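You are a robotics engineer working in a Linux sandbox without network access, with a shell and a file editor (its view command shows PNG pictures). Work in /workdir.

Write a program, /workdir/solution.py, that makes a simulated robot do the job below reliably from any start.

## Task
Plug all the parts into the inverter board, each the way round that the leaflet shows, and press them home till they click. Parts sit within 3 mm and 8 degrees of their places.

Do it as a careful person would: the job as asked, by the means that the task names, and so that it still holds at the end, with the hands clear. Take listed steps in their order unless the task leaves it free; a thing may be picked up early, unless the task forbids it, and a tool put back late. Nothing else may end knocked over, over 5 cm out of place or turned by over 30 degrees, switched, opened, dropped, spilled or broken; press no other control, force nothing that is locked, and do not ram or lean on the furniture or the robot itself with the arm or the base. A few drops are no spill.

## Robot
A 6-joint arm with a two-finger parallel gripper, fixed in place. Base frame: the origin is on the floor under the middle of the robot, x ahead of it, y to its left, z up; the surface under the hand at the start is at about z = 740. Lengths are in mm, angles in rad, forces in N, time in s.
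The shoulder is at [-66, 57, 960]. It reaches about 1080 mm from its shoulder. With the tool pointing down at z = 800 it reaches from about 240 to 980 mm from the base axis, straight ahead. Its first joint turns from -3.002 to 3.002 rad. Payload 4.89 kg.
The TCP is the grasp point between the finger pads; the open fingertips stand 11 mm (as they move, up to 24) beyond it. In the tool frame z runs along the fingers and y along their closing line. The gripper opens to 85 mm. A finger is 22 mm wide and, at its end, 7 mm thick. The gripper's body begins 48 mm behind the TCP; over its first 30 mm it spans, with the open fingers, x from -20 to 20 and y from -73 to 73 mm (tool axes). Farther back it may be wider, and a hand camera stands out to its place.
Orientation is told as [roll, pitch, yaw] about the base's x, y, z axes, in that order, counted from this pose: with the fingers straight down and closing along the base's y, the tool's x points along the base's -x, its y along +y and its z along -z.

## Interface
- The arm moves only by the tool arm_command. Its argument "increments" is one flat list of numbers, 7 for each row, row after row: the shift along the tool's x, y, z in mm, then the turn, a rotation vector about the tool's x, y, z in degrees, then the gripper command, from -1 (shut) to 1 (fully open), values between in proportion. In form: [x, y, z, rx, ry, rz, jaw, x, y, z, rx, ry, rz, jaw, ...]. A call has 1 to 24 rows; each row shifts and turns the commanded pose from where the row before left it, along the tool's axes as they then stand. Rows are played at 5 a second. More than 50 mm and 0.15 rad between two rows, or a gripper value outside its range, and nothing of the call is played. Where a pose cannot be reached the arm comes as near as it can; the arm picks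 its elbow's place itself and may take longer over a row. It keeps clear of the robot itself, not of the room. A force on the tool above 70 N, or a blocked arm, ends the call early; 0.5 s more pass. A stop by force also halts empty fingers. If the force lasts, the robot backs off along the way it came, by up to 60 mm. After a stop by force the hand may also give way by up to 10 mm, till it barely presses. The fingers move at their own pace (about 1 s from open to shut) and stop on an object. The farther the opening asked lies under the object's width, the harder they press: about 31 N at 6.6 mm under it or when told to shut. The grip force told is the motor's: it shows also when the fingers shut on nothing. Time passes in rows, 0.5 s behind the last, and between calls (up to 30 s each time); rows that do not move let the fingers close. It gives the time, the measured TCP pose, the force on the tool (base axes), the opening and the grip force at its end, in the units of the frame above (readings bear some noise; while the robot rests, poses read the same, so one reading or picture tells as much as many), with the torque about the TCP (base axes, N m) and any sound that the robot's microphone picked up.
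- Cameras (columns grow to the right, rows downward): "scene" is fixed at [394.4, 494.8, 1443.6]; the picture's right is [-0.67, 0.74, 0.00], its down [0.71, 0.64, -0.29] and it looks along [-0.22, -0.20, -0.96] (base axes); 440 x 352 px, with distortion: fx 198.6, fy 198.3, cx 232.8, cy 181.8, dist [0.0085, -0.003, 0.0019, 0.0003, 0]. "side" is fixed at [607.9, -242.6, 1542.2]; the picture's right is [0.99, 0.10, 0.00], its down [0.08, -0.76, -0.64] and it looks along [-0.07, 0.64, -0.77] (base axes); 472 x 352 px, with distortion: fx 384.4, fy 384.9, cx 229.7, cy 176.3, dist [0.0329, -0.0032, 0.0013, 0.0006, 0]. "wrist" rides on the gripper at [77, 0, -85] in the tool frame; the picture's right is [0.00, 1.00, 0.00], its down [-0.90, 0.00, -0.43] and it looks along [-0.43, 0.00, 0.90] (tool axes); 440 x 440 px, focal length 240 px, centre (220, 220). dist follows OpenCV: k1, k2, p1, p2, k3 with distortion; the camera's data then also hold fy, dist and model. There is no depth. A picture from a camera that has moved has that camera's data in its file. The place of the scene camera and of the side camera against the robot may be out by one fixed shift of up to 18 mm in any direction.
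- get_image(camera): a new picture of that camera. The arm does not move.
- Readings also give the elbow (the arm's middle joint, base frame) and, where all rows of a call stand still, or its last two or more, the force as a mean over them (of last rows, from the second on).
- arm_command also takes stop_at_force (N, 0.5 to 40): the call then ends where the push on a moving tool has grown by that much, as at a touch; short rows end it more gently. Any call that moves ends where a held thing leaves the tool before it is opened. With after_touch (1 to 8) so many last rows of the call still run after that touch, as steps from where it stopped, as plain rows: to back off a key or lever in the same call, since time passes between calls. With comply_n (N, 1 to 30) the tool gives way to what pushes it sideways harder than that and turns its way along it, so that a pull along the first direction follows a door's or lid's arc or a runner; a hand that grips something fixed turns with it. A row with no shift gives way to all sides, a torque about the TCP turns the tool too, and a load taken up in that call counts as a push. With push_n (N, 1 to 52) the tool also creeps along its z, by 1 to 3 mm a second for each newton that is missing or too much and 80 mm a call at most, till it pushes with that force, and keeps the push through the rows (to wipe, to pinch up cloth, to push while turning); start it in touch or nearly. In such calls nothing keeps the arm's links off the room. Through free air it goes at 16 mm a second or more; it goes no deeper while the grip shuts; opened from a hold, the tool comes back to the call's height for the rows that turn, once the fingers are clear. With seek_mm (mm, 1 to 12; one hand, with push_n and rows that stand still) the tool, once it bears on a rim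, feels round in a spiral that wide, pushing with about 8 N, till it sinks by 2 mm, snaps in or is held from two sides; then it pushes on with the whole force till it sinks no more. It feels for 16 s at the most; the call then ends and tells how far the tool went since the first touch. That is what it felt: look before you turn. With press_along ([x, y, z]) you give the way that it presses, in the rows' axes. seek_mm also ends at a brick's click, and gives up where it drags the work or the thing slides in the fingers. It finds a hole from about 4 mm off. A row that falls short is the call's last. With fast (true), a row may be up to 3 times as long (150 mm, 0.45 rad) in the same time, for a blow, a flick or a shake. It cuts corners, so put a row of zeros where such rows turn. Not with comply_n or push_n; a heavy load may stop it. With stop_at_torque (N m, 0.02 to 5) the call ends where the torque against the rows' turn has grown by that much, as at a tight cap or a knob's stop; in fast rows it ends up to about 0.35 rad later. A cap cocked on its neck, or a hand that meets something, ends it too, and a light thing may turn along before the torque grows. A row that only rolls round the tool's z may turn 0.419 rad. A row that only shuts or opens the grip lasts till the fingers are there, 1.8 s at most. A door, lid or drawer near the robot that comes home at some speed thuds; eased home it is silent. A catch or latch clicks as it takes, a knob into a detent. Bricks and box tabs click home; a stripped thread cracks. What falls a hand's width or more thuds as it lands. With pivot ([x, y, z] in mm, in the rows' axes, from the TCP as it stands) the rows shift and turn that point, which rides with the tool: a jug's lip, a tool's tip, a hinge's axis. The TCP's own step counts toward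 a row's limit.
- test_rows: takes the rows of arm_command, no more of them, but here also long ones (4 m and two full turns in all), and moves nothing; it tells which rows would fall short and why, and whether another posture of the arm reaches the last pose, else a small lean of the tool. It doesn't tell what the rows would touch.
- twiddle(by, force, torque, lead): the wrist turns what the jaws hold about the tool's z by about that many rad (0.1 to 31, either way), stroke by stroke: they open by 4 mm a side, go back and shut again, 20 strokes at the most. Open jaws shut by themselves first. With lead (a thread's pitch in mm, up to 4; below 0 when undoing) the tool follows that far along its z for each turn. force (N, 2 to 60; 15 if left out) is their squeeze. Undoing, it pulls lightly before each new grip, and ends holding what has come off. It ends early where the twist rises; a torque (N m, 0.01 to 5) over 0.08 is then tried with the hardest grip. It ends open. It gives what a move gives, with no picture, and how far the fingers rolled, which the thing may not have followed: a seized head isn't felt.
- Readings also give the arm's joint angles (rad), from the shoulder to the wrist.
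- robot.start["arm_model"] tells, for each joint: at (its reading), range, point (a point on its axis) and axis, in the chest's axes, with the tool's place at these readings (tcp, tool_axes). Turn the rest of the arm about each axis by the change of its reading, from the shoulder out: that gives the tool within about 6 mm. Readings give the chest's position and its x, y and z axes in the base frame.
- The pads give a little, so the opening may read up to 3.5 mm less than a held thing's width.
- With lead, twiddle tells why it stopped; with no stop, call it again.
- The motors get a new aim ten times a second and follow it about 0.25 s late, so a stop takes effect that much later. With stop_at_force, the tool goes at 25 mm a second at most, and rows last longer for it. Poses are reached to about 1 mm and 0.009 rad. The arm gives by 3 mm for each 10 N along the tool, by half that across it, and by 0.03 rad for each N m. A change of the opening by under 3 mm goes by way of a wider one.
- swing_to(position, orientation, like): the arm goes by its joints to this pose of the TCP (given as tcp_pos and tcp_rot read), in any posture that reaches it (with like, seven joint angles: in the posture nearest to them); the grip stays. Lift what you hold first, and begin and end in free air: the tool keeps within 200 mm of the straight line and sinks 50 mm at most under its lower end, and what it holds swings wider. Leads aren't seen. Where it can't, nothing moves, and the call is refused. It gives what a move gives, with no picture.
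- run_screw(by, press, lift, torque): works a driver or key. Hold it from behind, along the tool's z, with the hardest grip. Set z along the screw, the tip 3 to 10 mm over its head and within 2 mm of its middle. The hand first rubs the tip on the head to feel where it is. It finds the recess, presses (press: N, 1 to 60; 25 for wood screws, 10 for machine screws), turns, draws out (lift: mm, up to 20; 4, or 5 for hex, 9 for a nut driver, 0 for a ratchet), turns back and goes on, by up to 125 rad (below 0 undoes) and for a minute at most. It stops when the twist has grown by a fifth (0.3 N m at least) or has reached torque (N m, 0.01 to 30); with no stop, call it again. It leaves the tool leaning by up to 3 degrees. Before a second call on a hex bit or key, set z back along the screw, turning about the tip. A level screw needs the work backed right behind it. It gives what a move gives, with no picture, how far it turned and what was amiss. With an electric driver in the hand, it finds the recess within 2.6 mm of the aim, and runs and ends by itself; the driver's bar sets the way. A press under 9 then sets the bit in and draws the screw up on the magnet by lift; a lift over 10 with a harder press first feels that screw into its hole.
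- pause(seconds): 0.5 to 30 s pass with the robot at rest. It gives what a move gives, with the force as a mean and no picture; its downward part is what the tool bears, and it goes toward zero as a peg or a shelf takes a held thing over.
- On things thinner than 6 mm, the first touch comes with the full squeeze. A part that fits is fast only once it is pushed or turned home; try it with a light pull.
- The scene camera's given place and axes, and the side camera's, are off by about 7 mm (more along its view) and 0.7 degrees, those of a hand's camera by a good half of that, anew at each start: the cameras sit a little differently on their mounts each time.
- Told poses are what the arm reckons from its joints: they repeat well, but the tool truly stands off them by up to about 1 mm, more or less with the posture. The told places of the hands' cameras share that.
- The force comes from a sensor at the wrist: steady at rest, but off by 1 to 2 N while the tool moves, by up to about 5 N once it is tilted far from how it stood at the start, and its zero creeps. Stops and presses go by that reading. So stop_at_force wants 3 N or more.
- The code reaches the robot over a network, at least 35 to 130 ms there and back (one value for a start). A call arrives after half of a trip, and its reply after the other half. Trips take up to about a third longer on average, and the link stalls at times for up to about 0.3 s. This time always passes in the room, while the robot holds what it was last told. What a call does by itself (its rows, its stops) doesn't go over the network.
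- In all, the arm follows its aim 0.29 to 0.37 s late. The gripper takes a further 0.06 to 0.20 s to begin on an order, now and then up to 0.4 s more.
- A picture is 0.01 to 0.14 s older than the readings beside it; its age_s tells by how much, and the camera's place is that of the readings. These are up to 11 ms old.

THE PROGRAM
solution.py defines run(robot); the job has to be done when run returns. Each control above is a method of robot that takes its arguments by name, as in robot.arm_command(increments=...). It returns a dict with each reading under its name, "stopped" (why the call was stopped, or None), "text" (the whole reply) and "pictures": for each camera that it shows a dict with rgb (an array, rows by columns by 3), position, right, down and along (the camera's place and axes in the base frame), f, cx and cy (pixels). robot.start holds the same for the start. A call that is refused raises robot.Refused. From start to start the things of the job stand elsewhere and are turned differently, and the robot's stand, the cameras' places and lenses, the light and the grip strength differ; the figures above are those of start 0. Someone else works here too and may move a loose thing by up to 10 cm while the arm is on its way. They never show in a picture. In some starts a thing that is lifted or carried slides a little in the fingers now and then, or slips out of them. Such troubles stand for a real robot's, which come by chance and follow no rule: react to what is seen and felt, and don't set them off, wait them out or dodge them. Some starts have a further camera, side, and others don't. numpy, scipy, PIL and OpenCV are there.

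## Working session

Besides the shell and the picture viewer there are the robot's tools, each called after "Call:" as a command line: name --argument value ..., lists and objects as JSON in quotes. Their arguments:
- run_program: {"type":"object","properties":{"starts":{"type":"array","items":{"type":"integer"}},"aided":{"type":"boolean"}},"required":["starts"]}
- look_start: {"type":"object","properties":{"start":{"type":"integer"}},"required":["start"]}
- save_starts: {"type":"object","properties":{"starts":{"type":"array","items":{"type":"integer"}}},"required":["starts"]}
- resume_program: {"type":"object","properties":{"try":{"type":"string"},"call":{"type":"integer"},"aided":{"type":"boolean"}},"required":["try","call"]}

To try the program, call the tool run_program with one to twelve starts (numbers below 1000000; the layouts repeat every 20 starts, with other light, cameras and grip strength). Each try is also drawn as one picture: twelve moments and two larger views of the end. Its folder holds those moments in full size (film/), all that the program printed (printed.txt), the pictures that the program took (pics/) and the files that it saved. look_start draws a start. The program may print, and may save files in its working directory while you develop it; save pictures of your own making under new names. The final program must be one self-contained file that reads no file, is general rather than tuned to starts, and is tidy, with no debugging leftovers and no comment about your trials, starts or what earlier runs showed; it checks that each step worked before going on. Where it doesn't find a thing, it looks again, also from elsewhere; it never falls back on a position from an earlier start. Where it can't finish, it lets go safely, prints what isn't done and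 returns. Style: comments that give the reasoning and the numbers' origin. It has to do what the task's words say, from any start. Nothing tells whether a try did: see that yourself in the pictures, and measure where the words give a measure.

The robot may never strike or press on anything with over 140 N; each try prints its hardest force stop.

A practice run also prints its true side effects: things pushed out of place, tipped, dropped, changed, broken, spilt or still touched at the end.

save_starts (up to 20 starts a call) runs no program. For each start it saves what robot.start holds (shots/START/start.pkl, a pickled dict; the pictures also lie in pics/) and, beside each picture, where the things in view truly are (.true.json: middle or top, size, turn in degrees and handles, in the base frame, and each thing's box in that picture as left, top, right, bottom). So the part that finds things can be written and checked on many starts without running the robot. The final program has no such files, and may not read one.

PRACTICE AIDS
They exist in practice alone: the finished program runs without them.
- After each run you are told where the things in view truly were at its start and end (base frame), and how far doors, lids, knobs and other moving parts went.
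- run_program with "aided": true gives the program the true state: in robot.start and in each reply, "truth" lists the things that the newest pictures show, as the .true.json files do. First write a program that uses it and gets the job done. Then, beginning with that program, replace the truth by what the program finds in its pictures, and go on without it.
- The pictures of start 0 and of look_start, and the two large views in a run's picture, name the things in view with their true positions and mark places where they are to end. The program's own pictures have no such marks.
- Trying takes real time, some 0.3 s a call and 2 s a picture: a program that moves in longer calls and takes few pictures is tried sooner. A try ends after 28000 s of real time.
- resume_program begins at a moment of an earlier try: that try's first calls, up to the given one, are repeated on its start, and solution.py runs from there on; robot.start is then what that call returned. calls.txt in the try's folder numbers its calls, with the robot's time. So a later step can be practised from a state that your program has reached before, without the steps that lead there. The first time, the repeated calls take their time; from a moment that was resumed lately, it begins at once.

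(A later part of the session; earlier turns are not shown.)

```bash
cd /workdir && cat src/d_things.py src/e_pictures.py
```

```text
# ======================================================================================
# The kit. Sizes are measured from close pictures, and from the fingers' opening on the parts.
#
# The board's frame has x along its long side, toward the relay; y toward the leaflet; z up from
# the mat. A part's frame stands in the middle of its body's underside and, once the part is
# seated the way round that the leaflet shows, has the board's axes: the capacitor's stripe
# toward +x, the cards' chips and the terminals' wire holes toward -y, the relay's bar and the
# wide end of the sensor's wedge toward -x.
# ======================================================================================

PCB_TOP, MAT_THICKNESS = 30.5, 8.0
MAT = ((-390, 390), (-115, 250))
TABLE = ((-600, 600), (-370, 465))


class Kind:
    """A kind of part.

    seats: where its sockets are, with their size, the height of their tops and their paint.
    nests: the black holders on the mat that fit it, each with its turn in degrees.
    grips: where the pads may bear: closing axis, ranges of x, y and z, and what it costs.
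    A keyed part's pins fit one way round only; a reversible part is right either way round.
    """

    def __init__(self, name, prisms, seats, socket, nests, grips, keyed=False, reversible=False):
        self.name, self.shape, self.keyed, self.reversible = name, Shape(prisms), keyed, reversible
        self.paint, self.round = prisms[0].paint, prisms[0].smooth and prisms[0].axes[2, 2] == 1
        self.pin_length, self.height = -self.shape.corners[:, 2].min(), self.shape.corners[:, 2].max()
        self.grips = grips
        width, depth, top, paint = socket
        self.seats = [pose(None, (x, y, top)) for x, y in seats]
        self.sockets = [box(span(width, x), span(depth, y), (PCB_TOP - 1, top), paint) for x, y in seats]
        # A nest is a copy of the socket, 1.5 mm larger, without the top millimetre's lead-in.
        top -= PCB_TOP + 0.9
        self.nests = [pose(turn(Z, degrees), (x, y, top)) for x, y, degrees in nests]
        self.nest_boxes = [box(span((depth if degrees else width) + 1.5, x),
                               span((width if degrees else depth) + 1.5, y), (-1, top), "black")
                           for x, y, degrees in nests]

    def marked(self):
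        """Which points of the body's fine skin differ from its main paint."""
        skin, _ = self.shape.skin(1.2)
        return (skin[:, 2] > 0) & ~np.isin(skin[:, 7], (PAINT[self.paint], PAINT["any"]))


def pins(places, length, width=1.4, depth=1.4):
    return [box(span(width, x), span(depth), (-length, 0), "metal", crisp=width > 5) for x in places]


def card(name, paint, width, height, chip, lamp, tabs, **more):
    chip_x, chip_z = chip
    prisms = [box(span(width), span(1.6), (0, height), paint),
              box(chip_x, (-10.2, -0.8), chip_z, "black", bevel=0.4),
              box(lamp[0], (-4.2, -0.8), lamp[1], "any", crisp=False),
              *[box(span(w, x), span(1.6), (-8, 0), "any", crisp=False) for x, w in tabs]]
    return Kind(name, prisms, grips=[(Y, chip_x, (-10.2, 0.8), chip_z, 0),
                                     (X, span(width), span(1.6), (0, height), 2),
                                     (X, chip_x, (-10.2, -0.8), chip_z, 2)], keyed=True, **more)


def block_grips(width, depth, height, pin_length):
    """Across either pair of sides; or, only to move the part, from its top to its pins' ends."""
    return [(X, span(width), span(depth), (0, height), 0.2),
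            (Y, span(width), span(depth), (0, height), 0),
            (Z, span(width - 8), span(2), (-pin_length, height), 4)]


def terminal(name, paint, width, screws, **more):
    prisms = [box(span(width), span(16.7), (0, 20.8), paint, bevel=0.7),
              *[box(span(6, x), span(6), (-8.5, 0), paint, bevel=0.5) for x in screws],
              *[mark(circle(2.85, x, 0, 10), 21.1, "metal") for x in screws],
              *[mark(rectangle(span(6.6, x), (6, 14)), -8.55, "black", "y", -1) for x in screws]]
    return Kind(name, prisms, grips=block_grips(width, 16.7, 20.8, 8.5), **more)


# In the order of the leaflet's steps.
KINDS = [
    card("gate driver card", "purple", 35.8, 34.2, chip=((-14.9, 6.2), (15.5, 32.3)),
         lamp=((9.7, 15.1), (21.2, 29.3)), tabs=((-7.2, 16.5), (10.5, 9.2)),
         seats=[(-24, 58), (26, 58), (-24, 13), (26, 13)], socket=(40.2, 9.2, 41, "black"),
         nests=[(-270, 120, 0), (-200, 120, 0), (200, 120, 0), (270, 120, 0)]),
    Kind("capacitor",
         [Prism(circle(14.85, count=30), 0, 40.1, "navy", bevel=1, smooth=True,
                sides=["white"] * 2 + ["navy"] * 25 + ["white"] * 3),
          *pins((-5, 5), 6), mark(circle(11.5, count=20), 40.3, "metal"),
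          mark(rectangle((11.1, 14.4), span(11.4)), 40.6, "white")],
         seats=[(-94, -36), (-94, 11), (-94, 58)], socket=(26.2, 22.2, 38, "black"),
         nests=[(-200, 50, 0), (-270, 50, 90), (-340, 50, 0)],
         grips=[(X, span(30), span(1), (1, 39), 0)]),
    Kind("current sensor",
         [box(span(29.8), span(13.4), (0, 27.4), "blue", bevel=0.7), *pins((-9, 3, 9), 6.6),
          mark([(-9.5, -4.6), (10, -0.9), (10, 0.9), (-9.5, 4.6)], 27.7, "white")],
         seats=[(95, 8)], socket=(30.4, 14.4, 39, "white"), nests=[(270, 50, 90)],
         grips=block_grips(29.8, 13.4, 27.4, 6.6), keyed=True),
    Kind("ring choke",
         [Prism(circle(17.9, 0, 23.3, 30), -6.4, 6.4, "copper", "y", bevel=1.5, smooth=True),
          box(span(35.7), span(19.6), (0, 4.7), "black", bevel=0.5), *pins((-12, 12), 6.6),
          *[mark(circle(9.2, 0, 23.3, 16), 6.4 * side, "any", "y", side) for side in (-1, 1)]],
         seats=[(95, 55)], socket=(36.4, 20.4, 39, "white"), nests=[(340, 50, 0)],
         grips=[(Y, span(26), span(14), (11, 38), 0), (X, span(37), span(12), (22, 24.6), 0.2)],
         reversible=True),
    card("control card", "red", 60, 40.6, chip=((-25, 10.4), (20.2, 37.9)),
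         lamp=((18.4, 23.5), (27.6, 35.7)), tabs=((-9.4, 34.4), (19.4, 13.1)),
         seats=[(4, -28)], socket=(64.2, 9.2, 41, "black"), nests=[(210, -15, 0)]),
    Kind("relay",
         [box(span(28.8), span(25.8), (0, 25.4), "black", bevel=0.7),
          *pins((-8,), 8.6, 5, 1), *pins((3, 9.5), 8.6, 2.8, 1),
          mark(rectangle((-12.7, -6), span(22.5)), 25.7, "white"),
          mark(rectangle((-4, 12.5), span(19)), 25.7, "any", crisp=False)],
         seats=[(100, -36)], socket=(32.3, 26.3, 41, "grey"), nests=[(200, 50, 0)],
         grips=block_grips(28.8, 25.8, 25.4, 8.6), keyed=True),
    Kind("fuse",
         [box(span(28.8), span(6.6), (0, 18.6), "yellow", bevel=0.5),
          box(span(28.8), span(8.6), (18.5, 22), "yellow", bevel=0.5), *pins((-8, 8), 11.6, 8.3)],
         seats=[(-45, -68), (0, -68)], socket=(34.2, 12.3, 44, "black"),
         nests=[(-200, -15, 0), (-270, -15, 90)],
         grips=[(X, span(28.8), span(6.6), (0, 22), 0), (Y, span(28.8), span(8.6), (18.5, 22), 0),
                (Z, span(22), span(1.4), (-11.6, 22), 4)], reversible=True),
    terminal("green terminal block", "green", 30.5, (-10.2, 0, 10.2), seats=[(55, -72)],
             socket=(34.9, 14.4, 41, "green"), nests=[(300, -15, 0)]),
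    terminal("orange terminal block", "orange", 20.2, (-5.1, 5.1), seats=[(-112, -73)],
             socket=(24.7, 14.4, 41, "orange"), nests=[(-340, -15, 0)]),
]


def board_prisms():
    heat_sink = box(span(270), span(170), (-1, PCB_TOP - 1.5), "grey", crisp=False)
    pcb = box(span(270), span(170), (PCB_TOP - 1.6, PCB_TOP), "pcb")
    # White bars beside the capacitors' sockets show where the stripes go.
    bars = [mark(rectangle((-77.8, -69.3), span(22.5, y)), PCB_TOP, "white") for y in (-36, 11, 58)]
    return [heat_sink, pcb, *bars, *[p for kind in KINDS for p in kind.sockets + kind.nest_boxes]]


BOARD = Shape(board_prisms(), edge_spacing=4.0)
# The mat has black sides, and black lettering in one corner.
MAT_SHAPE = Shape([box(*MAT, (-MAT_THICKNESS, 0), "mat"),
                   box(MAT[0], span(0.2, MAT[1][0]), (-MAT_THICKNESS, 0), "black"),
                   box(MAT[0], span(0.2, MAT[1][1]), (-MAT_THICKNESS, 0), "black"),
                   box(span(0.2, MAT[0][0]), MAT[1], (-MAT_THICKNESS, 0), "black"),
                   box(span(0.2, MAT[0][1]), MAT[1], (-MAT_THICKNESS, 0), "black"),
                   box((-378, -285), (-110, -96), (-1, 0), "black")])
# The table stands in a corner of the room. Nothing lower than its top is of use to the arm.
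TABLE_SHAPE = Shape([box(span(4000), span(4000), (-300, -MAT_THICKNESS), "table")])
WALLS = Shape([box(span(4000), (TABLE[1][1], 900), (-MAT_THICKNESS, 1500), "any"),
               box((TABLE[0][1], 1100), span(4000), (-MAT_THICKNESS, 1500), "any")])
# The leaflet, 420 by 325 mm, stands just behind the mat and leans back by 28 degrees.
LEAFLET = Shape([box(span(422), (0, 80), (-10, 328), "any")])
BENCH = [(BOARD, pose()), (MAT_SHAPE, pose()), (TABLE_SHAPE, pose()), (WALLS, pose()),
         (LEAFLET, pose(turn(X, -28.3), (0, 253, -MAT_THICKNESS)))]

# ======================================================================================
# The hand and the arm, as balls
# ======================================================================================

FULL_OPENING, PAD_WIDTH, PAD_LENGTH = 85.0, 22.0, 37.5
# The wrist camera in the tool's frame, as the robot tells it: right, down, along, place.
MOUNT = pose(np.array([[0, 1, 0], [-0.9028, 0, -0.43], [-0.43, 0, 0.9028]]).T, (76.9, 0, -83.6))


def fingertip(opening):
    """How far the fingertips stand beyond the TCP: they swing on links of 57.5 mm."""
    return math.sqrt(57.5 ** 2 - (37 - (85.4 - opening) / 2) ** 2) - 33


def balls(x, y, z, radius):
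    """Balls that fill a box, as rows of middle and radius."""
    def spread(low, high):
        inner = max(high - low - 2 * radius, 0)
        return (low + high) / 2 + np.linspace(-0.5, 0.5, math.ceil(inner / (1.6 * radius)) + 1) * inner

    return np.array([(*p, radius) for p in itertools.product(spread(*x), spread(*y), spread(*z))])


def rod(a, b, radius):
    count = math.ceil(np.linalg.norm(np.subtract(b, a)) / (1.2 * radius)) + 1
    return np.c_[np.linspace(a, b, count), np.full(count, radius)]


# A finger, with y counted out from the pad's face and z from its tip: the tip's corners, the
# pad, the stiffener behind it, the knuckle.
FINGER = np.vstack([[(x, y, 0, 0) for x in (-11, -5.5, 0, 5.5, 11) for y in (0, 7.5)],
                    balls((-11, 11), (0, 7.5), (-12, 0), 2),
                    balls((-11, 11), (0, 7.5), (-39, -10), 3.75),
                    balls((-8, 8), (6, 14), (-38, -7), 4),
                    balls((-12, 12), (10, 22), (-42, -29), 6),
                    balls((-14, 14), (0, 32), (-58, -37), 7)])
# Palm, motor, coupling and force sensor; then the camera with its strut.
PALM = np.vstack([balls((-24, 24), (-38, 38), (-100, -62), 13), rod((0, 0, -108), (0, 0, -205), 43),
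                  balls((66, 104), (-18, 18), (-114, -76), 10), rod((40, 0, -125), (80, 0, -105), 10)])


@functools.lru_cache(maxsize=None)
def hand_balls(opening):
    """The hand at an opening, in the tool's frame; the fingers' balls come first."""
    half, tip = opening / 2, fingertip(opening)
    crank = math.radians(-11 + 46 * (1 - opening / FULL_OPENING))
    elbow = (30.6 + 32 * math.cos(crank), -83.5 + 32 * math.sin(crank))
    links = np.vstack([rod((x, 13, -77.5), (x, half + 7.5, tip - 44.5), 7) for x in (-13, 0, 13)] +
                      [rod((x, *elbow), (x, half + 25.5, tip - 51), 8) for x in (-6, 6)] +
                      [rod((x, *elbow), (x, 30.6, -83.5), 9) for x in (-6, 6)])
    finger, mirror = FINGER + (0, half, tip, 0), (1, -1, 1, 1)
    return np.vstack([finger, finger * mirror, links, links * mirror, PALM])


def arm_balls(q):
    """The wrist's housings and the forearm at these joint angles, in the base's frame."""
    elbow, first, second, third = chain(q)[1]
    return np.vstack([rod(elbow, first, 52), rod(first, second, 60), rod(second, third, 60)])

# ======================================================================================
# Pictures of the wrist camera
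# ======================================================================================


class Calibration:
    """The board's pose in the base's frame, and how the wrist camera differs from what is told."""

    def __init__(self):
        self.board, self.mount_error, self.gain = pose(), pose(), np.ones(3, np.float32)


class View:
    """A picture and the place it was taken from, in the board's frame."""

    def __init__(self, picture, opening, calibration):
        axes = np.array([picture["right"], picture["down"], picture["along"]]).T
        self.told = pose(Rotation.from_matrix(axes).as_matrix(), picture["position"])
        self.picture, self.rgb, self.f = picture, picture["rgb"], picture["f"]
        self.centre = np.array([picture["cx"], picture["cy"]]) - 0.5  # pixels count from their middles
        self.size = np.array(self.rgb.shape[1::-1])
        self.opening, self.calibration = opening, calibration
        self.settle()

    def settle(self):
        """Takes up the calibration as it now stands."""
        told = inverse(self.calibration.board) @ self.told
        camera = told @ self.calibration.mount_error
        self.tool, self.eye, self.axes = told @ inverse(MOUNT), camera[:3, 3], camera[:3, :3].T
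        self.hand = np.zeros(self.rgb.shape[:2], np.uint8)
        hand = hand_balls(round(self.opening))
        local = self.local(place(self.tool, hand[:, :3]))
        for (x, y, depth), radius in zip(local, hand[:, 3]):
            if depth > radius + 12:
                middle = np.round(self.centre + self.f * np.array([x, y]) / depth).astype(int)
                cv2.circle(self.hand, middle.tolist(), int(self.f * (radius + 2.5) / depth), 1, -1)

    def local(self, points):
        return (points - self.eye) @ self.axes.T

    def project(self, points):
        local = self.local(points)
        return self.centre + self.f * local[..., :2] / np.maximum(local[..., 2:], 1)

    def pixel_rate(self, points):
        """How the pixels of points move as the points do."""
        local = self.local(points)
        slant = (local[:, :2] / local[:, 2:])[:, :, None]
        return self.f / local[:, 2, None, None] * (self.axes[None, :2] - slant * self.axes[2])

    def shows(self, points, past_hand=True):
        """Which points lie in the picture (and, with past_hand, clear of the hand)."""
        pixels = np.round(self.project(points)).astype(int)
        inside = (self.local(points)[:, 2] > 30) & ((pixels > 4) & (pixels < self.size - 5)).all(1)
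        if past_hand:
            inside[inside] = self.hand[pixels[inside, 1], pixels[inside, 0]] == 0
        return inside

    def scale_at(self, point):
        """Pixels per mm."""
        return self.f / max(self.local(point)[2], 30)

    def tones(self):
        return to_tones(self.rgb)

    def plain_tones(self):
        """Without thin bright lines, such as the print round the sockets."""
        return to_tones(cv2.morphologyEx(self.rgb, cv2.MORPH_OPEN, np.ones((3, 3), np.uint8)))

    def likeness(self):
        balanced = self.rgb.astype(np.float32) * self.calibration.gain
        return (likeness_to_paints(cv2.GaussianBlur(balanced, (0, 0), 0.6)) * 255).astype(np.uint8)

    def silhouettes(self, blocks, grown):
        """The outline in the picture of each solid, grown by so many mm; None if out of sight."""
        corners = blocks.middles[:, None] + (CUBE * (blocks.halves[:, None] + grown)) @ blocks.axes
        local = self.local(corners)
        for points in local:
            ahead = points[:, 2] > 20
            if not ahead.all():
                # Cut off what lies behind the camera.
                a, b = points[ahead][:, None], points[~ahead][None]
                cuts = a + (b - a) * ((a[..., 2:] - 20) / (a[..., 2:] - b[..., 2:]))
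                points = np.vstack([points[ahead], cuts.reshape(-1, 3)])
            pixels = self.centre + self.f * points[:, :2] / points[:, 2:]
            if ahead.any() and (pixels.max(0) > 0).all() and (pixels.min(0) < self.size).all():
                yield cv2.convexHull(np.round(pixels).astype(np.int32))
            else:
                yield None


def to_tones(rgb):
    return cv2.GaussianBlur(rgb.astype(np.float32), (0, 0), 0.6)


def steps_in(profiles, apart_by):
    """The steps in colour along profiles, and their size against the grain, which grows with the light."""
    step = np.linalg.norm(profiles[:, apart_by:] - profiles[:, :-apart_by], axis=2)
    light = (profiles[:, apart_by:] + profiles[:, :-apart_by]).mean(2) / 2
    return step, step / (0.6 * np.sqrt(light + 8))


def sample(image, pixels, border=cv2.BORDER_REPLICATE):
    """Bilinear look-up of an image at an array (rows, columns, 2) of pixel positions."""
    return cv2.remap(image, pixels.astype(np.float32), None, cv2.INTER_LINEAR, borderMode=border)


class Evidence:
    """What a view says for and against each paint, where the known things don't account for it.

    It covers a window round a point, or the whole picture. Where a known thing or the hand may
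    stand before the point, it says nothing; nor where a thing of any colour shows, such as the
    leaflet with its pictures of parts. With held, the hand is behind the point instead.
    """

    def __init__(self, view, known, point=None, radius=60, held=False):
        self.view, self.held = view, held
        low, high = np.zeros(2, int), view.size
        if point is not None:
            reach = 1.4 * radius * view.scale_at(point)
            low = np.clip(view.project(point) - reach, 0, view.size - 3).astype(int)
            high = np.clip(view.project(point) + reach, low + 3, view.size).astype(int)
        window = np.s_[low[1]:high[1], low[0]:high[0]]
        self.low, self.size = low, high - low
        hand = view.hand[window] > 0
        expected = np.where(hand, 1 << PAINT["black"] | 1 << PAINT["grey"], 0).astype(np.int32)
        covered = (hand & (not held)).astype(np.uint8)
        before = known.in_front(point, view.eye) if point is not None else np.zeros(len(known.paints))
        for outline, paints, is_before in zip(view.silhouettes(known, 1.2), known.paints, before):
            if outline is not None:
                inside = cv2.fillConvexPoly(np.zeros_like(covered), outline - low, 1)
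                expected[inside > 0] |= paints
                if is_before or (paints == 1 << PAINT["any"] and not held):
                    covered |= inside
        likeness = view.likeness[:, window[0], window[1]]
        explained = np.zeros_like(covered)
        for index in range(len(PAINTS)):
            explained = np.maximum(explained, likeness[index] * (expected >> index & 1).astype(np.uint8))
        self.open = covered == 0
        self.open[[0, -1]] = self.open[:, [0, -1]] = False
        # A pixel that fits nothing counts a little against a paint.
        self.gain = (likeness.astype(np.float32) - np.maximum(explained, 40)) * (self.open / np.float32(255))
        self.gain[PAINT["any"]] = 0
        self.likeness = likeness

    def look_up(self, shape, poses, spacing):
        """For each pose and point of the shape's skin: index into the maps, and area seen (px)."""
        skin, seen = shape.skin(spacing)
        view = self.view
        axes = (view.axes @ poses[:, :3, :3]).astype(np.float32)
        origins = view.local(poses[:, :3, 3]).astype(np.float32)
        local = axes @ skin[:, :3].T + origins[:, :, None]
        scale = np.float32(view.f) / np.maximum(local[:, 2], 20)
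        offset = view.centre - self.low + 0.5
        column = np.clip(local[:, 0] * scale + np.float32(offset[0]), 0, self.size[0] - 1).astype(int)
        row = np.clip(local[:, 1] * scale + np.float32(offset[1]), 0, self.size[1] - 1).astype(int)
        toward = unit(-np.einsum("nji,nj->ni", axes, origins) - shape.middle).astype(np.float32)
        area = np.maximum(toward @ skin[:, 3:6].T, 0) * seen[(toward @ DIRECTIONS.T).argmax(1)]
        area *= skin[:, 6] * scale * scale
        return (skin[:, 7].astype(int) * self.size[1] + row) * self.size[0] + column, area

    def score(self, shape, poses, spacing):
        """For each pose: the pixels that speak for it, less those that speak against it."""
        index, area = self.look_up(shape, poses, spacing)
        return (self.gain.ravel()[index] * area).sum(1)

    def tally(self, shape, T):
        """Pixels of the shape at T that are in sight, that fit their paint, and their score."""
        index, area = self.look_up(shape, T[None], 2.0)
        area = area * self.open.ravel()[index % self.open.size] * (index < PAINT["any"] * self.open.size)
        return np.array([area.sum(), (area * self.likeness.ravel()[index]).sum() / 255,
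                         (area * self.gain.ravel()[index]).sum()])

    def marks_met(self, kind, T):
        """Pixels of a part's marks that stand out from the face they are on, less those that don't."""
        skin, _ = kind.shape.skin(1.2)
        index, area = (a[0] for a in self.look_up(kind.shape, T[None], 1.2))
        row, column = np.divmod(index % self.open.size, self.size[0])
        colours = np.log(self.view.tones[row + self.low[1], column + self.low[0]] + 12)
        toward = unit(place(inverse(T), self.view.eye) - kind.shape.middle)
        seen, total = (area > 0) & self.open[row, column], 0.0
        for normal in (*np.eye(3), *-np.eye(3)):
            face = seen & (skin[:, 3:6] @ normal > 0.7)
            plain, marked = face & (skin[:, 7] == PAINT[kind.paint]), face & kind.marked
            if normal @ toward > 0.2 and plain.sum() > 20:
                # The faintest mark, a blurred wire hole, is 0.8 off in these logarithms; grain 0.1.
                contrast = np.linalg.norm(colours[marked] - np.median(colours[plain], axis=0), axis=1)
                total += area[marked] @ np.clip((contrast - 0.4) / 0.25, -1, 1)
        return total

    def shows(self, points):
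        pixels = np.clip(np.round(self.view.project(points)) - self.low, 0, self.size - 1).astype(int)
        return self.view.shows(points, past_hand=False) & self.open[pixels[:, 1], pixels[:, 0]]


def visible_edges(view, shape, T, shows):
    """The edge points of a shape at T that a view shows: places, directions, lengths stood for."""
    e = shape.edges
    eye = place(inverse(T), view.eye)
    ray = unit(eye - e[:, :3])
    front1, front2 = (e[:, 6:9] * ray).sum(1), (e[:, 9:12] * ray).sum(1)
    outline = (front1 > 0) != (front2 > 0)
    # A crease beside a face seen almost edge-on merges with that face's other edge.
    crease = (np.minimum(front1, front2) > 0.15) & (e[:, 13] == 0)
    e, ray, outline = (a[outline | crease] for a in (e, ray, outline))
    # A rounded edge is seen where the line of sight grazes it; a rounded crease at its middle.
    both = e[:, 6:9] + e[:, 9:12]
    graze = unit(np.cross(e[:, 3:6], ray))
    graze *= np.sign((graze * both).sum(1))[:, None]
    bulge = np.where(outline[:, None], graze, unit(both))
    inward = both / (1 + (e[:, 6:9] * e[:, 9:12]).sum(1))[:, None]
    points = place(T, e[:, :3] + e[:, 12:13] * (bulge - inward))
    seen = shows(points) & ~shape.hides(e[:, :3] + 0.25 * bulge + 0.3 * ray, eye)
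    return points[seen], e[seen, 3:6] @ T[:3, :3].T, e[seen, 14]


def find_edges(view, tones, points, directions, reach):
    """Looks across each predicted edge, up to reach pixels, for the step in colour.

    Returns how a shift of each point moves its edge in the picture (px per mm), how far off
    the step lies (px), and how clear it is (0 to 1).
    """
    pixels, rate = view.project(points), view.pixel_rate(points)
    along = unit(np.einsum("nij,nj->ni", rate, directions))
    across = along[:, ::-1] * [1, -1]
    offsets = np.arange(-reach - 1, reach + 1.01, 0.5)
    line = pixels[:, None] + offsets[:, None] * across[:, None]
    profile = sum(sample(tones, line + s * along[:, None]) for s in (-1.2, 0, 1.2)) / 3
    step, size = steps_in(profile, 2)
    size, offsets = size[:, 1:-1], offsets[2:-2]
    peak = (step[:, 1:-1] >= step[:, :-2]) & (step[:, 1:-1] > step[:, 2:])
    clear = size ** 2 / (size ** 2 + 1)
    merit = peak * clear * size ** 0.25 * np.exp(-0.5 * (offsets / (0.75 * reach)) ** 2)
    best, rows = merit.argmax(1), np.arange(len(points))
    left, top, right = (step[rows, best + k] for k in range(3))
    fraction = 0.5 * (left - right) / np.minimum(left - 2 * top + right, -1e-6)
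    off = offsets[best] + 0.5 * np.clip(fraction, -0.5, 0.5)
    return np.einsum("ni,nij->nj", across, rate), off, (peak * clear)[rows, best]
```

```bash
cd /workdir && cat src/f_board.py src/g_parts.py
```

```text
# ======================================================================================
# Finding the board, and calibrating the wrist camera on it
# ======================================================================================

TABLE_HEIGHT = 740.0


def rough_features(rgb, valid, pixel):
    """Darkness and greenness against the surroundings, which light and colour cast leave alone."""
    logs = np.log(rgb.astype(np.float32) + 12)
    raw = np.dstack([-logs.mean(2), 4 * (logs[..., 1] - logs[..., 0])]) * valid[..., None]
    around = cv2.GaussianBlur(raw, (0, 0), 110 / pixel)
    around /= cv2.GaussianBlur(valid, (0, 0), 110 / pixel)[..., None] + 1e-3
    return np.clip(cv2.GaussianBlur(raw - around * valid[..., None], (0, 0), 1), -0.7, 0.7)


def from_above(picture, middle, half, pixel):
    """The features of a picture of any camera, as seen straight down on the mat's level."""
    steps = np.arange(-round(half / pixel), round(half / pixel) + 1) * pixel
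    x, y = np.meshgrid(middle[0] + steps, middle[1] + steps)
    points = np.dstack([x, y, np.full(x.shape, TABLE_HEIGHT + 20)]) - picture["position"]
    local = points @ np.array([picture["right"], picture["down"], picture["along"]]).T
    slant = local[..., :2] / np.maximum(local[..., 2:], 1)
    # The fixed cameras' distortion stays under two pixels, which does not matter here.
    pixels = slant * picture["f"] + (picture["cx"], picture["cy"])
    clear = np.ones(picture["rgb"].shape[:2], np.float32)
    if "dist" not in picture:
        clear -= View(picture, FULL_OPENING, Calibration()).hand
    valid = (sample(clear, pixels, cv2.BORDER_CONSTANT) > 0.99).astype(np.float32)
    return rough_features(sample(picture["rgb"], pixels), valid, pixel)


def board_template(pixel):
    """The features of the mat with the board and the nests, centred on the board."""
    count = round(700 / pixel)
    x, y = np.meshgrid(*[np.arange(-count, count + 1) * pixel] * 2)
    rgb = np.full((*x.shape, 3), (125, 150, 135), np.float32)
    colours = {"mat": (150, 150, 150), "pcb": (50, 90, 65), "black": (45, 45, 45)}
    for prism in MAT_SHAPE.solids[:1] + BOARD.solids:
        if prism.paint in colours:
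            low, high = prism.outline.min(0), prism.outline.max(0)
            rgb[(x > low[0]) & (x < high[0]) & (y > low[1]) & (y < high[1])] = colours[prism.paint]
    features = rough_features(rgb, np.ones(x.shape, np.float32), pixel)
    left, right, front, back = (count + round(edge / pixel) for edge in (-440, 440, -165, 250))
    return features[front:back, left:right], (count - left, count - front)


def board_roughly(pictures, middle, half, pixel, headings):
    """The board's likeliest pose in a square about a point, and how well it matches (up to 1)."""
    seen = sum(from_above(picture, middle, half, pixel) for picture in pictures)
    template, origin = board_template(pixel)
    centre, best = (len(seen) - 1) / 2, (-1.0, pose())
    for degrees in headings:
        turned = cv2.warpAffine(seen, cv2.getRotationMatrix2D((centre, centre), degrees, 1), seen.shape[:2])
        # A floor under the contrast keeps blank stretches from matching by chance.
        energy = cv2.matchTemplate((turned ** 2).sum(2), np.ones(template.shape[:2], np.float32), cv2.TM_CCORR)
        own = (template ** 2).sum()
        match = cv2.matchTemplate(turned, template, cv2.TM_CCORR) / np.sqrt(own * np.maximum(energy, 0.3 * own))
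        _, peak, _, corner = cv2.minMaxLoc(match)
        if peak > best[0]:
            R = turn(Z, degrees)
            offset = R @ np.r_[(np.add(corner, origin) - centre) * pixel, 0]
            best = peak, pose(R, offset + (middle[0], middle[1], TABLE_HEIGHT + MAT_THICKNESS))
    return best[1], best[0]


def upper_edges():
    """The board's and the nests' top edges; the lower ones drown in shadows and print."""
    shape = Shape(BOARD.prisms, 4.0)
    shape.edges = shape.edges[shape.edges[:, 11] > 0.5]
    return shape


BOARD_EDGES = upper_edges()


def likeliest_move(view, points, directions, slack):
    """The level move, of up to slack mm, that lays the edge points on the most steps in colour."""
    rate = view.pixel_rate(points)
    across = unit(np.einsum("nij,nj->ni", rate, directions))[:, ::-1] * [1, -1]
    offsets = np.arange(-30, 30.01, 0.5)
    profile = sample(view.plain_tones, view.project(points)[:, None] + offsets[:, None] * across[:, None])
    size = steps_in(profile, 4)[1]
    clear = size ** 2 / (size ** 2 + 9)
    rate, middle = np.einsum("ni,nij->nj", across, rate), points.mean(0)
    slopes = np.c_[rate[:, :2], np.cross(points - middle, rate)[:, 2]]
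    shifts = np.linspace(-slack, slack, 21)
    moves = np.array(list(itertools.product(shifts, shifts, np.linspace(-slack, slack, 9) / 500)))
    index = np.clip(np.round(2 * moves @ slopes.T).astype(int) + clear.shape[1] // 2, 0, clear.shape[1] - 1)
    x, y, angle = moves[clear[np.arange(len(points)), index].sum(1).argmax()]
    return twisted(pose(), np.array([x, y, 0, 0, 0, angle]), middle)


def calibrate(views, calibration, slacks):
    """Fits the board's pose and the camera's mount to the views; tells the share of edges met.

    There is a round for each slack: how far (mm) a view may be from agreeing with the rest.
    What is known beforehand: the table is level, and the mount is out by a few mm and about
    half a degree. Turned and tilted views tell the mount's error from the board's.
    """
    firmness = np.r_[[1e-3] * 3, [2e6] * 2, 10, [0.3] * 3, [3e4] * 3]
    for slack in slacks:
        normal, pull, met, count = np.diag(firmness), np.zeros(12), 0, 1
        pull[3:5] = firmness[3:5] * np.cross(Z, calibration.board[2, :3])[:2]
        pull[6:] = -firmness[6:] * twist_between(pose(), calibration.mount_error)
        for view in views:
            points, directions, _ = visible_edges(view, BOARD_EDGES, pose(), view.shows)
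            if len(points) < 40:
                continue
            moved = place(likeliest_move(view, points, directions, slack), points) if slack else points
            rate, off, clear = find_edges(view, view.plain_tones, moved, directions, 3 if slack else 2)
            weights = clear / (1 + (off / (1.2 if slack else 0.6)) ** 2) ** 2
            met, count = met + ((np.abs(off) < 0.7) & (clear > 0.5)).sum(), count + len(off)
            off = off + (rate * (moved - points)).sum(1)
            own_rate = rate @ view.axes.T
            slopes = np.c_[rate, np.cross(points, rate), -own_rate, -np.cross(view.local(points), own_rate)]
            normal += slopes.T @ (slopes * weights[:, None])
            pull += slopes.T @ (weights * off)
        step = np.linalg.solve(normal, pull)
        calibration.board = calibration.board @ twisted(pose(), step[:6], np.zeros(3))
        calibration.mount_error = calibration.mount_error @ twisted(pose(), step[6:], np.zeros(3))
        for view in views:
            view.settle()
    return met / count


def balance_colours(views, calibration):
    """Sets the gains that make the mat read 150, 150, 150."""
    points = np.array([(x, y, 0.0) for x in range(-380, 380, 9) for y in range(-105, 240, 9)
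                       if abs(x) > 170 or y > 130])
    colours = []
    for view in views:
        pixels = np.round(view.project(points[view.shows(points)])).astype(int)
        colours.append(view.rgb[pixels[:, 1], pixels[:, 0]])
    colours = np.vstack(colours) + 0.5
    brightness = colours.mean(1)
    lit = colours[brightness > np.percentile(brightness, 25)]
    tint = np.median(lit / lit.mean(1, keepdims=True), axis=0)
    calibration.gain = (150 / np.median(brightness) / tint).astype(np.float32)

# ======================================================================================
# Finding parts in the views, and which way round they are
# ======================================================================================

# Rounds of a search: poses kept, tries for each, their spread in mm and degrees, skin spacing.
WIDE_SEARCH = [(300, 14, 7, 6, 5.0), (90, 16, 5, 8, 5.0), (40, 30, 4, 9, 5.0), (20, 40, 3, 8, 3.5)]
NEAR_SEARCH = [(12, 50, 2, 6, 3.5), (8, 60, 1.5, 4, 3.5), (6, 60, 1, 3, 2.0), (4, 60, 0.7, 2, 2.0)]
SLIDE_SEARCH = [(12, 60, 5, 12, 3.5), (6, 60, 2.5, 6, 2.0), (3, 60, 1, 3, 2.0)]


def floor_under(points):
    """The height of the table, the mat or the board under points."""
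    x, y = points[..., 0], points[..., 1]
    on_mat = (x > MAT[0][0]) & (x < MAT[0][1]) & (y > MAT[1][0]) & (y < MAT[1][1])
    return np.where((np.abs(x) < 135) & (np.abs(y) < 85), PCB_TOP, np.where(on_mat, 0, -MAT_THICKNESS))


def resting(shape, R, point):
    """The pose of a shape that is turned by R and set down with its middle over a point."""
    T = pose(R, point - R @ shape.middle)
    corners = place(T, shape.corners)
    return shifted(T, Z * (floor_under(corners) - corners[:, 2]).max())


def lying_turns(kind):
    """The turns that lay a part on each of its sides."""
    return [turn(X, 90) @ turn(Z, roll) for roll in range(0, 360, 45 if kind.round else 90)]


def other_ways(kind, T):
    """Poses in which a part fills much the same space as at T, but another way round."""
    quarter = [turn(Z, degrees) for degrees in range(0, 360, 30 if kind.round else 90)]
    ups = [np.eye(3), turn(X, 180)] + ([] if kind.round else [turn(a, d) for a in (X, Y) for d in (90, -90)])
    # The body is what the eye goes by, not the pins.
    middle = Z * kind.height / 2
    return np.array([T @ pose(up @ R, middle - up @ R @ middle) for up in ups for R in quarter])


def same_way(kind, A, B):
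    twins = [B, B @ pose(turn(Z, 180))] if kind.reversible else [B]
    return any(apart(A, twin)[1] < 35 for twin in twins)


class Sight:
    """What several views show round one point, beyond the known things."""

    def __init__(self, views, known, point, rng, radius=70, held=False):
        self.evidence = [Evidence(view, known, point, radius, held) for view in views
                         if view.shows(point[None], past_hand=False)[0]]
        self.point, self.rng = point, rng

    def score(self, shape, poses, spacing=2.0):
        return sum((e.score(shape, poses, spacing) for e in self.evidence), np.zeros(len(poses)))

    def support(self, shape, T):
        """The pixels of a shape at T that are in sight, the share that fit, and their mean score."""
        seen, fitting, gain = sum((e.tally(shape, T) for e in self.evidence), np.zeros(3))
        return seen, fitting / max(seen, 1), gain / max(seen, 1)

    def denies(self, shape, T):
        """Whether the views show clearly that a shape is not at T."""
        seen, fitting, gain = self.support(shape, T)
        return seen > 150 and fitting + gain < 0.3

    def merits(self, kind, poses):
        """Rates the ways round. Scores within 3 % of the best are as good: then the marks decide."""
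        scores = self.score(kind.shape, poses)
        marks = [sum(e.marks_met(kind, T) for e in self.evidence) for T in poses]
        return marks - 0.5 * np.maximum(scores.max() - 0.03 * abs(scores.max()) - scores, 0)

    def climb(self, shape, poses, rounds, freedom=np.eye(6)):
        """Jolts each pose at random and keeps what scores better. The best come first.

        freedom projects the jolts onto the moves that the part is free to make.
        """
        for keep, tries, shift, degrees, spacing in rounds:
            poses = poses[:keep]
            twists = self.rng.normal(size=(len(poses), tries, 6)) * np.repeat([shift, np.radians(degrees)], 3)
            twists = twists @ freedom * np.linspace(0, 1, tries)[:, None]
            turns = Rotation.from_rotvec(twists[..., 3:].reshape(-1, 3)).as_matrix().reshape(-1, tries, 3, 3)
            tried = np.repeat(poses[:, None], tries, axis=1)
            middles = tried[..., :3, :3] @ shape.middle + tried[..., :3, 3] + twists[..., :3]
            tried[..., :3, :3] = turns @ tried[..., :3, :3]
            tried[..., :3, 3] = middles - tried[..., :3, :3] @ shape.middle
            scores = self.score(shape, tried.reshape(-1, 4, 4), spacing).reshape(-1, tries)
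            poses = tried[np.arange(len(poses)), scores.argmax(1)][np.argsort(-scores.max(1))]
        return poses

    def sharpen(self, shape, T, belief=None, reaches=(4, 3, 2, 2, 1.5)):
        """Fits a shape's edges to those in the views.

        belief: a pose known beforehand and its firmness (inverse covariance of a twist about
        the shape's middle). Returns the pose, the doubt of its rim in mm, the share of edges met.
        """
        expected, firmness = belief or (T, np.diag(np.repeat([2.0, np.radians(6)], 3) ** -2))
        for reach in reaches:
            middle = place(T, shape.middle)
            normal, pull = firmness.copy(), firmness @ twist_between(T, expected, shape.middle)
            met, count = 0, 1
            for evidence in self.evidence:
                view = evidence.view
                points, directions, lengths = visible_edges(view, shape, T, evidence.shows)
                if len(points) < 5:
                    continue
                rate, off, clear = find_edges(view, view.tones, points, directions, reach)
                slopes = np.c_[rate, np.cross(points - middle, rate)]
                # An edge is good to half a pixel, and its errors go together over some 8 mm.
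                weights = clear / (1 + (off / (0.4 * reach)) ** 2) ** 2 * (lengths / 8) / 0.5 ** 2
                normal += slopes.T @ (slopes * weights[:, None])
                pull += slopes.T @ (weights * off)
                met, count = met + (lengths * clear * (np.abs(off) < 0.8)).sum(), count + lengths.sum()
            T = twisted(T, np.linalg.solve(normal, pull), middle)
        lever = np.repeat([1, 0.7 * shape.radius], 3)
        doubt = np.linalg.eigvalsh(normal / np.outer(lever, lever))[0] ** -0.5
        return T, doubt, met / count


class Fit:
    """A part's best pose in a sight, and how far it can be trusted.

    The search starts from the hints, and from every way in which the part may rest there.
    """

    def __init__(self, kind, sight, hints=()):
        shape = kind.shape
        seeds = [*hints, *[T for T in kind.nests + kind.seats
                           if np.linalg.norm((T[:3, 3] - sight.point)[:2]) < 25]] * 3
        seeds += [resting(shape, turn(Z, yaw) @ R, sight.point) for yaw in range(0, 360, 15)
                  for R in (np.eye(3), turn(X, 180), *lying_turns(kind))]
        best = sight.climb(shape, np.array(seeds), WIDE_SEARCH + NEAR_SEARCH)[0]
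        rivals = other_ways(kind, sight.sharpen(shape, best)[0])
        rivals = sight.climb(shape, rivals, [(24, 30, 2, 4, 3.5), (24, 30, 1, 2, 3.5)])
        fits = []
        for T in [best, *rivals[np.argsort(-sight.merits(kind, rivals))]]:
            if len(fits) < 4 and not any(same_way(kind, T, other) for other, *_ in fits):
                fits.append(sight.sharpen(shape, T))
        merits = sight.merits(kind, np.array([T for T, *_ in fits]))
        first, *others = np.argsort(-merits)
        self.pose, self.doubt, self.edges_met = fits[first]
        second = next((i for i in others if not same_way(kind, self.pose, fits[i][0])), first)
        self.rival, self.lead = fits[second][0], merits[first] - merits[second]
        self.seen, self.fitting, self.gain = sight.support(shape, self.pose)
        # True parts come to 1.1 to 2.4 in this sum; shadows, nests and print stay under 1.1.
        self.strength = (self.fitting + self.gain + self.edges_met) * (self.seen > 100 and self.gain > 0.1)


def telling(kind, A, B, toward):
    """How well the marks tell two poses of a part apart, seen from each direction (0 to 1)."""
    marks, seen = kind.shape.skin(1.2)[0][kind.marked], np.zeros(len(toward))
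    for one, other in ((A, B), (B, A)):
        lone = KDTree(place(other, marks[:, :3])).query(place(one, marks[:, :3]))[0] > 1.5
        seen += np.maximum(toward @ one[:3, :3] @ marks[lone, 3:6].T - 0.15, 0) @ marks[lone, 6]
    return seen / (seen.max() + 1)


def likely_places(kind, views, known, count):
    """Where on the table the views agree in showing the part's paint, unaccounted for."""
    x, y = np.meshgrid(np.arange(*TABLE[0], 5.0), np.arange(*TABLE[1], 5.0))
    points = np.dstack([x, y, x])
    points[..., 2] = floor_under(points) + 14
    votes, weights = np.zeros(x.shape), np.zeros(x.shape)
    for view in views:
        evidence, blur = Evidence(view, known), 6 * view.f / view.eye[2]
        maps = np.dstack([np.maximum(evidence.gain[PAINT[kind.paint]], 0), evidence.open]).astype(np.float32)
        found = sample(cv2.GaussianBlur(maps, (0, 0), blur), view.project(points), cv2.BORDER_CONSTANT)
        # From afar, or at a flat angle, a view tells less.
        weight = np.maximum(unit(view.eye - points)[..., 2], 0) ** 3 * (view.local(points)[..., 2] > 30)
        votes, weights = votes + weight * found[..., 0], weights + weight * found[..., 1]
    votes /= weights + 0.4
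    for _ in range(count):
        index = np.unravel_index(votes.argmax(), votes.shape)
        if votes[index] < 0.04:
            return
        yield points[index]
        votes[np.linalg.norm(points - points[index], axis=2) < 28] = 0


def held_pose(kind, view, known, expected, rng):
    """The pose of a part in the hand, from one view. None if the view shows no such part.

    The pads fix all but a slide and a turn in their own plane, and a round part's roll. One view
    tells distance poorly, so the expected pose stands unless a slide fits clearly better.
    """
    shape, axes = kind.shape, view.tool[:3, :3]
    sight = Sight([view], known, place(expected, shape.middle), rng, held=True)
    moves = np.array([np.r_[axes[:, 0], 0, 0, 0], np.r_[axes[:, 2], 0, 0, 0], np.r_[0, 0, 0, axes[:, 1]],
                      np.r_[0, 0, 0, expected[:3, 2] * kind.round]])

    def fitted(T, mm, degrees):
        leeway = moves * np.array([mm, mm, np.radians(degrees), np.radians(6)])[:, None]
        spread = leeway.T @ leeway + np.diag(np.repeat([0.6, np.radians(0.7)], 3) ** 2)
        T, _, edges_met = sight.sharpen(shape, T, (T, np.linalg.inv(spread)))
        return T, edges_met, sight.score(shape, T[None])[0]

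    kept = fitted(expected, 1.0, 2.5)
    slid = fitted(sight.climb(shape, np.array([expected] * 12), SLIDE_SEARCH, moves.T @ moves)[0], 2.5, 6)
    better = (slid[1] - kept[1]) + (slid[2] - kept[2]) / max(abs(kept[2]), 300)
    T = (slid if better > 0.15 else kept)[0]
    log('    held', twist_between(expected, kept[0], shape.middle) @ np.kron(np.diag([1, 57.3]), axes), 'slid', twist_between(expected, slid[0], shape.middle) @ np.kron(np.diag([1, 57.3]), axes), np.array([*kept[1:], *slid[1:], better]), np.array(sight.support(shape, T)))
    return None if sight.denies(shape, T) else T


def board_shift(view, things, point):
    """How far the board round a point shows in a view from where it is reckoned to be.

    The arm's told poses are out by a millimetre or so that changes with its posture.
    """
    def shows(points):
        seen = view.shows(points)
        for shape, T in things:
            seen &= ~shape.hides(place(inverse(T), points), place(inverse(T), view.eye))
        return seen

    points, directions, lengths = visible_edges(view, BOARD_EDGES, pose(), shows)
    nearness = lengths / 8 * np.exp(-(np.linalg.norm(points - point, axis=1) / 90) ** 2)
    shift = np.zeros(3)
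    for reach in (4, 3, 2, 2) if len(points) else ():
        rate, off, clear = find_edges(view, view.plain_tones, points + shift, directions, reach)
        weights = nearness * clear / (1 + (off / (0.4 * reach)) ** 2) ** 2 / 0.7 ** 2
        shift += np.linalg.solve(rate.T @ (rate * weights[:, None]) + np.eye(3), rate.T @ (weights * off) - shift)
    return shift
```

```bash
cd /workdir && cat src/h_arm.py src/i_room.py
```

```text
# ======================================================================================
# Driving the arm
# ======================================================================================

ROW_LENGTH, ROW_TURN, ROWS_A_CALL = 46.0, 8.2, 24  # just under the robot's limits; mm, degrees


class Trouble(Exception):
    """A step did not work. The job looks again and tries anew."""


def rows_between(A, B, length=ROW_LENGTH):
    """Poses on the straight way from A to B, with B but without A."""
    distance, angle = apart(A, B)
    count = max(1, math.ceil(max(distance / length, angle / ROW_TURN)))
    return [between(A, B, (i + 1) / count) for i in range(count)]


class Arm:
    """Takes and tells poses in the board's frame.

    The robot adds each row to the pose it was last told, which it does not tell back, and from
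    which the tool may lag by a millimetre of friction or more under load. So that pose is kept
    here, as the aim.
    """

    def __init__(self, robot, calibration):
        self.robot, self.calibration, self.clicked = robot, calibration, False
        self.note(robot.start)
        self.commanded, self.opening = self.measured, min(self.width, FULL_OPENING)

    def note(self, reply):
        R = Rotation.from_euler("xyz", reply["tcp_rot"]).as_matrix() @ TOOL_DOWN
        self.measured, self.width = pose(R, reply["tcp_pos"]), reply["gripper_width"]
        self.base_force = np.array(reply["ft_force"], float)
        self.time, self.text = reply["t"], reply["text"]
        self.clicked |= "snap" in str(reply.get("heard"))

    @property
    def tool(self):
        return inverse(self.calibration.board) @ self.measured

    @property
    def aim(self):
        return inverse(self.calibration.board) @ self.commanded

    @property
    def force(self):
        return self.base_force @ self.calibration.board[:3, :3]

    def play(self, poses, **options):
        """Runs through the poses, one a row. Tells why the robot stopped early, or None."""
        jaw = float(np.clip(2 * self.opening / FULL_OPENING - 1, -1, 1))
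        for first in range(0, len(poses), ROWS_A_CALL):
            rows, last = [], self.commanded
            for T in poses[first:first + ROWS_A_CALL]:
                T = self.calibration.board @ T
                step, last = inverse(last) @ T, T
                rows += [*step[:3, 3].tolist(), *np.degrees(rotvec(step[:3, :3])).tolist(), jaw]
            reply = self.robot.arm_command(increments=rows, **options)
            self.note(reply)
            self.commanded = last
            if reply["stopped"] or "push_n" in options:
                # The robot has chosen its own place. A turn that was done still stands.
                turned = apart(last, self.measured)[1] < 1.5
                self.commanded = pose((last if turned else self.measured)[:3, :3], self.measured[:3, 3])
                return reply["stopped"]
        return None

    def travel(self, poses):
        """Runs through free air, and comes to rest so that a picture can be taken."""
        stopped = self.play([*poses, poses[-1], poses[-1]])
        distance, angle = apart(self.commanded, self.measured)
        # At rest in free air the tool shows where the aim truly is, but for friction.
        self.commanded = between(self.commanded, self.measured, 1 if distance > 2 or angle > 1 else 0.3)
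        if stopped or distance > 8 or angle > 4:
            raise Trouble(f"the arm did not get there ({stopped or 'it fell short'})")

    def move(self, T, length=ROW_LENGTH):
        self.travel(rows_between(self.aim, T, length))

    def feel_toward(self, T, force, speed):
        """Goes straight toward T, at speed mm a second, till it feels the force. True if it did."""
        poses = rows_between(self.aim, T, speed / 5)
        stopped = self.play([*poses, T], stop_at_force=force)
        if stopped and "as much as was asked" not in stopped:
            raise Trouble(f"the arm stopped ({stopped})")
        return stopped is not None

    def aim_for(self, T, tool):
        """The aim that takes the tool, now seen at tool, to T in spite of the joints' friction."""
        return shifted(T, np.clip(self.aim[:3, 3] - tool[:3, 3], -1.5, 1.5))

    def set_opening(self, opening):
        self.opening = opening
        self.play([self.aim])

    def picture(self, camera="wrist"):
        reply = self.robot.get_image(camera=camera)
        self.clicked |= "snap" in str(reply.get("heard"))
        return reply["pictures"][camera]

    def view(self):
        return View(self.picture(), self.width, self.calibration)


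# ======================================================================================
# Keeping clear of things: routes and viewpoints
# ======================================================================================

BERTH = 12.0  # kept on the way, where the arm lags and cuts corners by a few mm
GROUND = Blocks([(MAT_SHAPE, pose()), (TABLE_SHAPE, pose())])
COLUMN = Shape([Prism(circle(90, *SHOULDER[:2]), 0, SHOULDER[2] + 90, "any", smooth=True)])
# Loose parts may be anywhere by now. None is taller than this, so all sideways moves pass over it.
CLUTTER = Blocks([(TABLE_SHAPE, pose(None, 58 * Z))])
# The same for a part that is not accounted for, and may lie on the board.
ON_BOARD = Shape([box(span(280), span(180), (0, 105), "any")])


class Room:
    """The bench with the given things on it, [(shape, pose), ...]."""

    def __init__(self, calibration, things):
        self.board, self.base = calibration.board, inverse(calibration.board)
        standing = [(shape, T) for shape, T in BENCH if shape not in (MAT_SHAPE, TABLE_SHAPE)]
        self.things = Blocks([*standing, (COLUMN, self.base), *things])

    def joints(self, T):
        return joints_for(self.board @ T)

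    def gaps(self, poses, opening, load=None, ground=GROUND):
        """The least gap to the things, and to the ground, of the robot at these poses.

        load: points of a held part in the tool's frame. Out of reach counts as no gap at all.
        """
        hand = hand_balls(round(opening))
        # Only the fingers' shape is known closely; the rest gets a margin, the arm a larger one.
        hand = hand + np.outer(np.arange(len(hand)) >= 2 * len(FINGER), (0, 0, 0, 2))
        if load is not None:
            hand = np.vstack([hand, np.c_[load, np.ones(len(load))]])
        everything = []
        for T in poses:
            q = self.joints(T)
            if q is None:
                return -99.0, -99.0
            arm = arm_balls(q)
            everything += [np.c_[place(T, hand[:, :3]), hand[:, 3]],
                           np.c_[place(self.base, arm[:, :3]), arm[:, 3] + 8]]
        everything = np.vstack(everything)
        return tuple(blocks.gaps(everything[:, :3], everything[:, 3], 2 * BERTH).min()
                     for blocks in (self.things, ground))

    def glides(self, A, B, length):
        """Ways from A to B: the tool turns as the joints would; it goes straight, or as they would."""
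        first, last = self.joints(A), self.joints(B)
        if first is None or last is None:
            yield rows_between(A, B, length)
            return
        for straight in (True, False):
            count = len(rows_between(A, B, length))
            while True:
                shares = np.linspace(0, 1, count + 1)
                poses = [self.base @ chain(first + share * (last - first))[0] for share in shares]
                if straight:
                    poses = [pose(T[:3, :3], between(A, B, share)[:3, 3]) for T, share in zip(poses, shares)]
                excess = (np.array([apart(*pair) for pair in itertools.pairwise(poses)]) /
                          (length, ROW_TURN)).max()
                if excess <= 1.001:
                    break
                count = math.ceil(count * excess)
            joints = [self.joints(T) for T in poses]
            if all(q is not None for q in joints) and np.abs(np.diff(joints, axis=0)).max() < 0.4:
                yield poses[1:]

    def leg(self, A, B, opening, load, upright=None):
        """Rows of a clear way from A to B, or None. An upright leg gives its lower end."""
        ground, berth, length = CLUTTER, BERTH, ROW_LENGTH
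        if upright is not None:
            # Close to its end the way can be no wider than that is.
            ground, berth, length = GROUND, min(BERTH, min(self.gaps([upright], opening, load)) - 1.5), 25
        for poses in self.glides(A, B, length):
            halfway = [between(a, b, 0.5) for a, b in zip([A, *poses], poses)]
            if min(self.gaps(poses + halfway, opening, load, ground)) >= berth:
                return poses
        return None

    def raised(self, T, height, opening, load=None):
        """T lifted till the hand and its load are that high, and drawn in till it is in reach."""
        hand = hand_balls(round(opening))
        lowest = (place(T, hand[:, :3])[:, 2] - hand[:, 3]).min()
        if load is not None:
            lowest = min(lowest, place(T, load)[:, 2].min())
        inward = unit((place(self.base, SHOULDER) - T[:3, 3]) * (1, 1, 0))
        for drawn in (0, 15, 30, 60, 100, 150, -30, -60, -100):
            lifted = shifted(T, max(height - lowest, 0) * Z + drawn * inward)
            if self.joints(lifted) is not None:
                return lifted
        return T

    def route(self, start, goal, opening, load=None):
        """Rows from start to goal, no higher than they need be; None if no way is found."""
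        if min(self.gaps([goal], opening, load)) < 1:
            return None
        direct = self.leg(start, goal, opening, load)
        if direct:
            return direct
        for height in (70, 100, 125, 160, 220, 320):
            up, over = (self.raised(T, height, opening, load) for T in (start, goal))
            legs = [self.leg(start, up, opening, load, start), self.leg(up, over, opening, load),
                    self.leg(over, goal, opening, load, goal)]
            if all(legs):
                # A row of rest at each corner keeps the arm from cutting it.
                return [*legs[0], up, *legs[1], over, *legs[2]]
        return None

    def hidden_share(self, points, eye):
        """The share of the points that things hide from an eye."""
        rays = points[:, None] + np.arange(8, 130, 4)[:, None] * unit(eye - points)[:, None]
        return (self.things.gaps(rays.reshape(-1, 3), 0, 1).reshape(len(points), -1) < 1).any(1).mean()

    def viewpoints(self, tool, point, distances, merit, rng, count=1500):
        """Tool poses from which the open hand's camera sees a point, the better ones first.

        merit rates the tool's axes and the directions from the point to the camera; the time to
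        get there from tool, and a leaning hand, count against it.
        """
        yaws = np.where(rng.random(count) < 0.5, heading(tool[:3, 1]) - 90 + rng.normal(0, 15, count),
                        rng.uniform(0, 360, count))
        leans = rng.normal(0, 1, (count, 3)) * (1, 1, 0) * rng.uniform(0, 0.45, (count, 1))
        axes = (Rotation.from_rotvec(leans) * Rotation.from_rotvec(np.outer(np.radians(yaws), Z))).as_matrix()
        axes = axes @ TOOL_DOWN
        # The point goes into the picture's upper half, or between the open fingers.
        slants = np.where(rng.random((count, 1)) < 0.75, rng.uniform((-0.4, -0.5), (0.4, -0.05), (count, 2)),
                          rng.uniform((-0.06, -0.05), (0.06, 0.25), (count, 2)))
        toward = -np.einsum("nij,nj->ni", axes @ MOUNT[:3, :3], unit(np.c_[slants, np.ones(count)]))
        eyes = point + toward * rng.uniform(*distances, (count, 1))
        places = eyes - axes @ MOUNT[:3, 3]
        rows = np.maximum(np.linalg.norm(places - tool[:3, 3], axis=1) / ROW_LENGTH,
                          angles_to(axes, tool[:3, :3]) / ROW_TURN)
        merits = merit(axes, toward) - 0.015 * rows - 0.3 * (leans ** 2).sum(1)
        around = point + 10 * ball_of_directions(14)[:7]
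        for i in np.argsort(-merits):
            T = pose(axes[i], places[i])
            # So much is free that the fingers may shut there: their tips go 13 mm farther out.
            if (self.joints(T) is not None and min(self.gaps([T], FULL_OPENING, None, CLUTTER)) > BERTH + 4
                    and self.hidden_share(around, eyes[i]) < 0.3):
                yield T


def angles_to(axes, R):
    """Degrees between each of several rotations and one more."""
    return np.degrees(np.arccos(np.clip((np.einsum("nij,ij->n", axes, R) - 1) / 2, -1, 1)))


def novelty(toward, point, views):
    """Merit of directions to look from: aslant by about 30 degrees, and unlike those before."""
    merit = -((np.degrees(np.arccos(toward[:, 2])) - 32) / 35) ** 2
    earlier = [unit(view.eye - point) for view in views if view.shows(point[None])[0]]
    if earlier:
        nearest = np.degrees(np.arccos(np.clip(toward @ np.transpose(earlier), -1, 1))).min(1)
        merit += 1.5 * np.minimum(nearest / 55, 1)
    return merit
```

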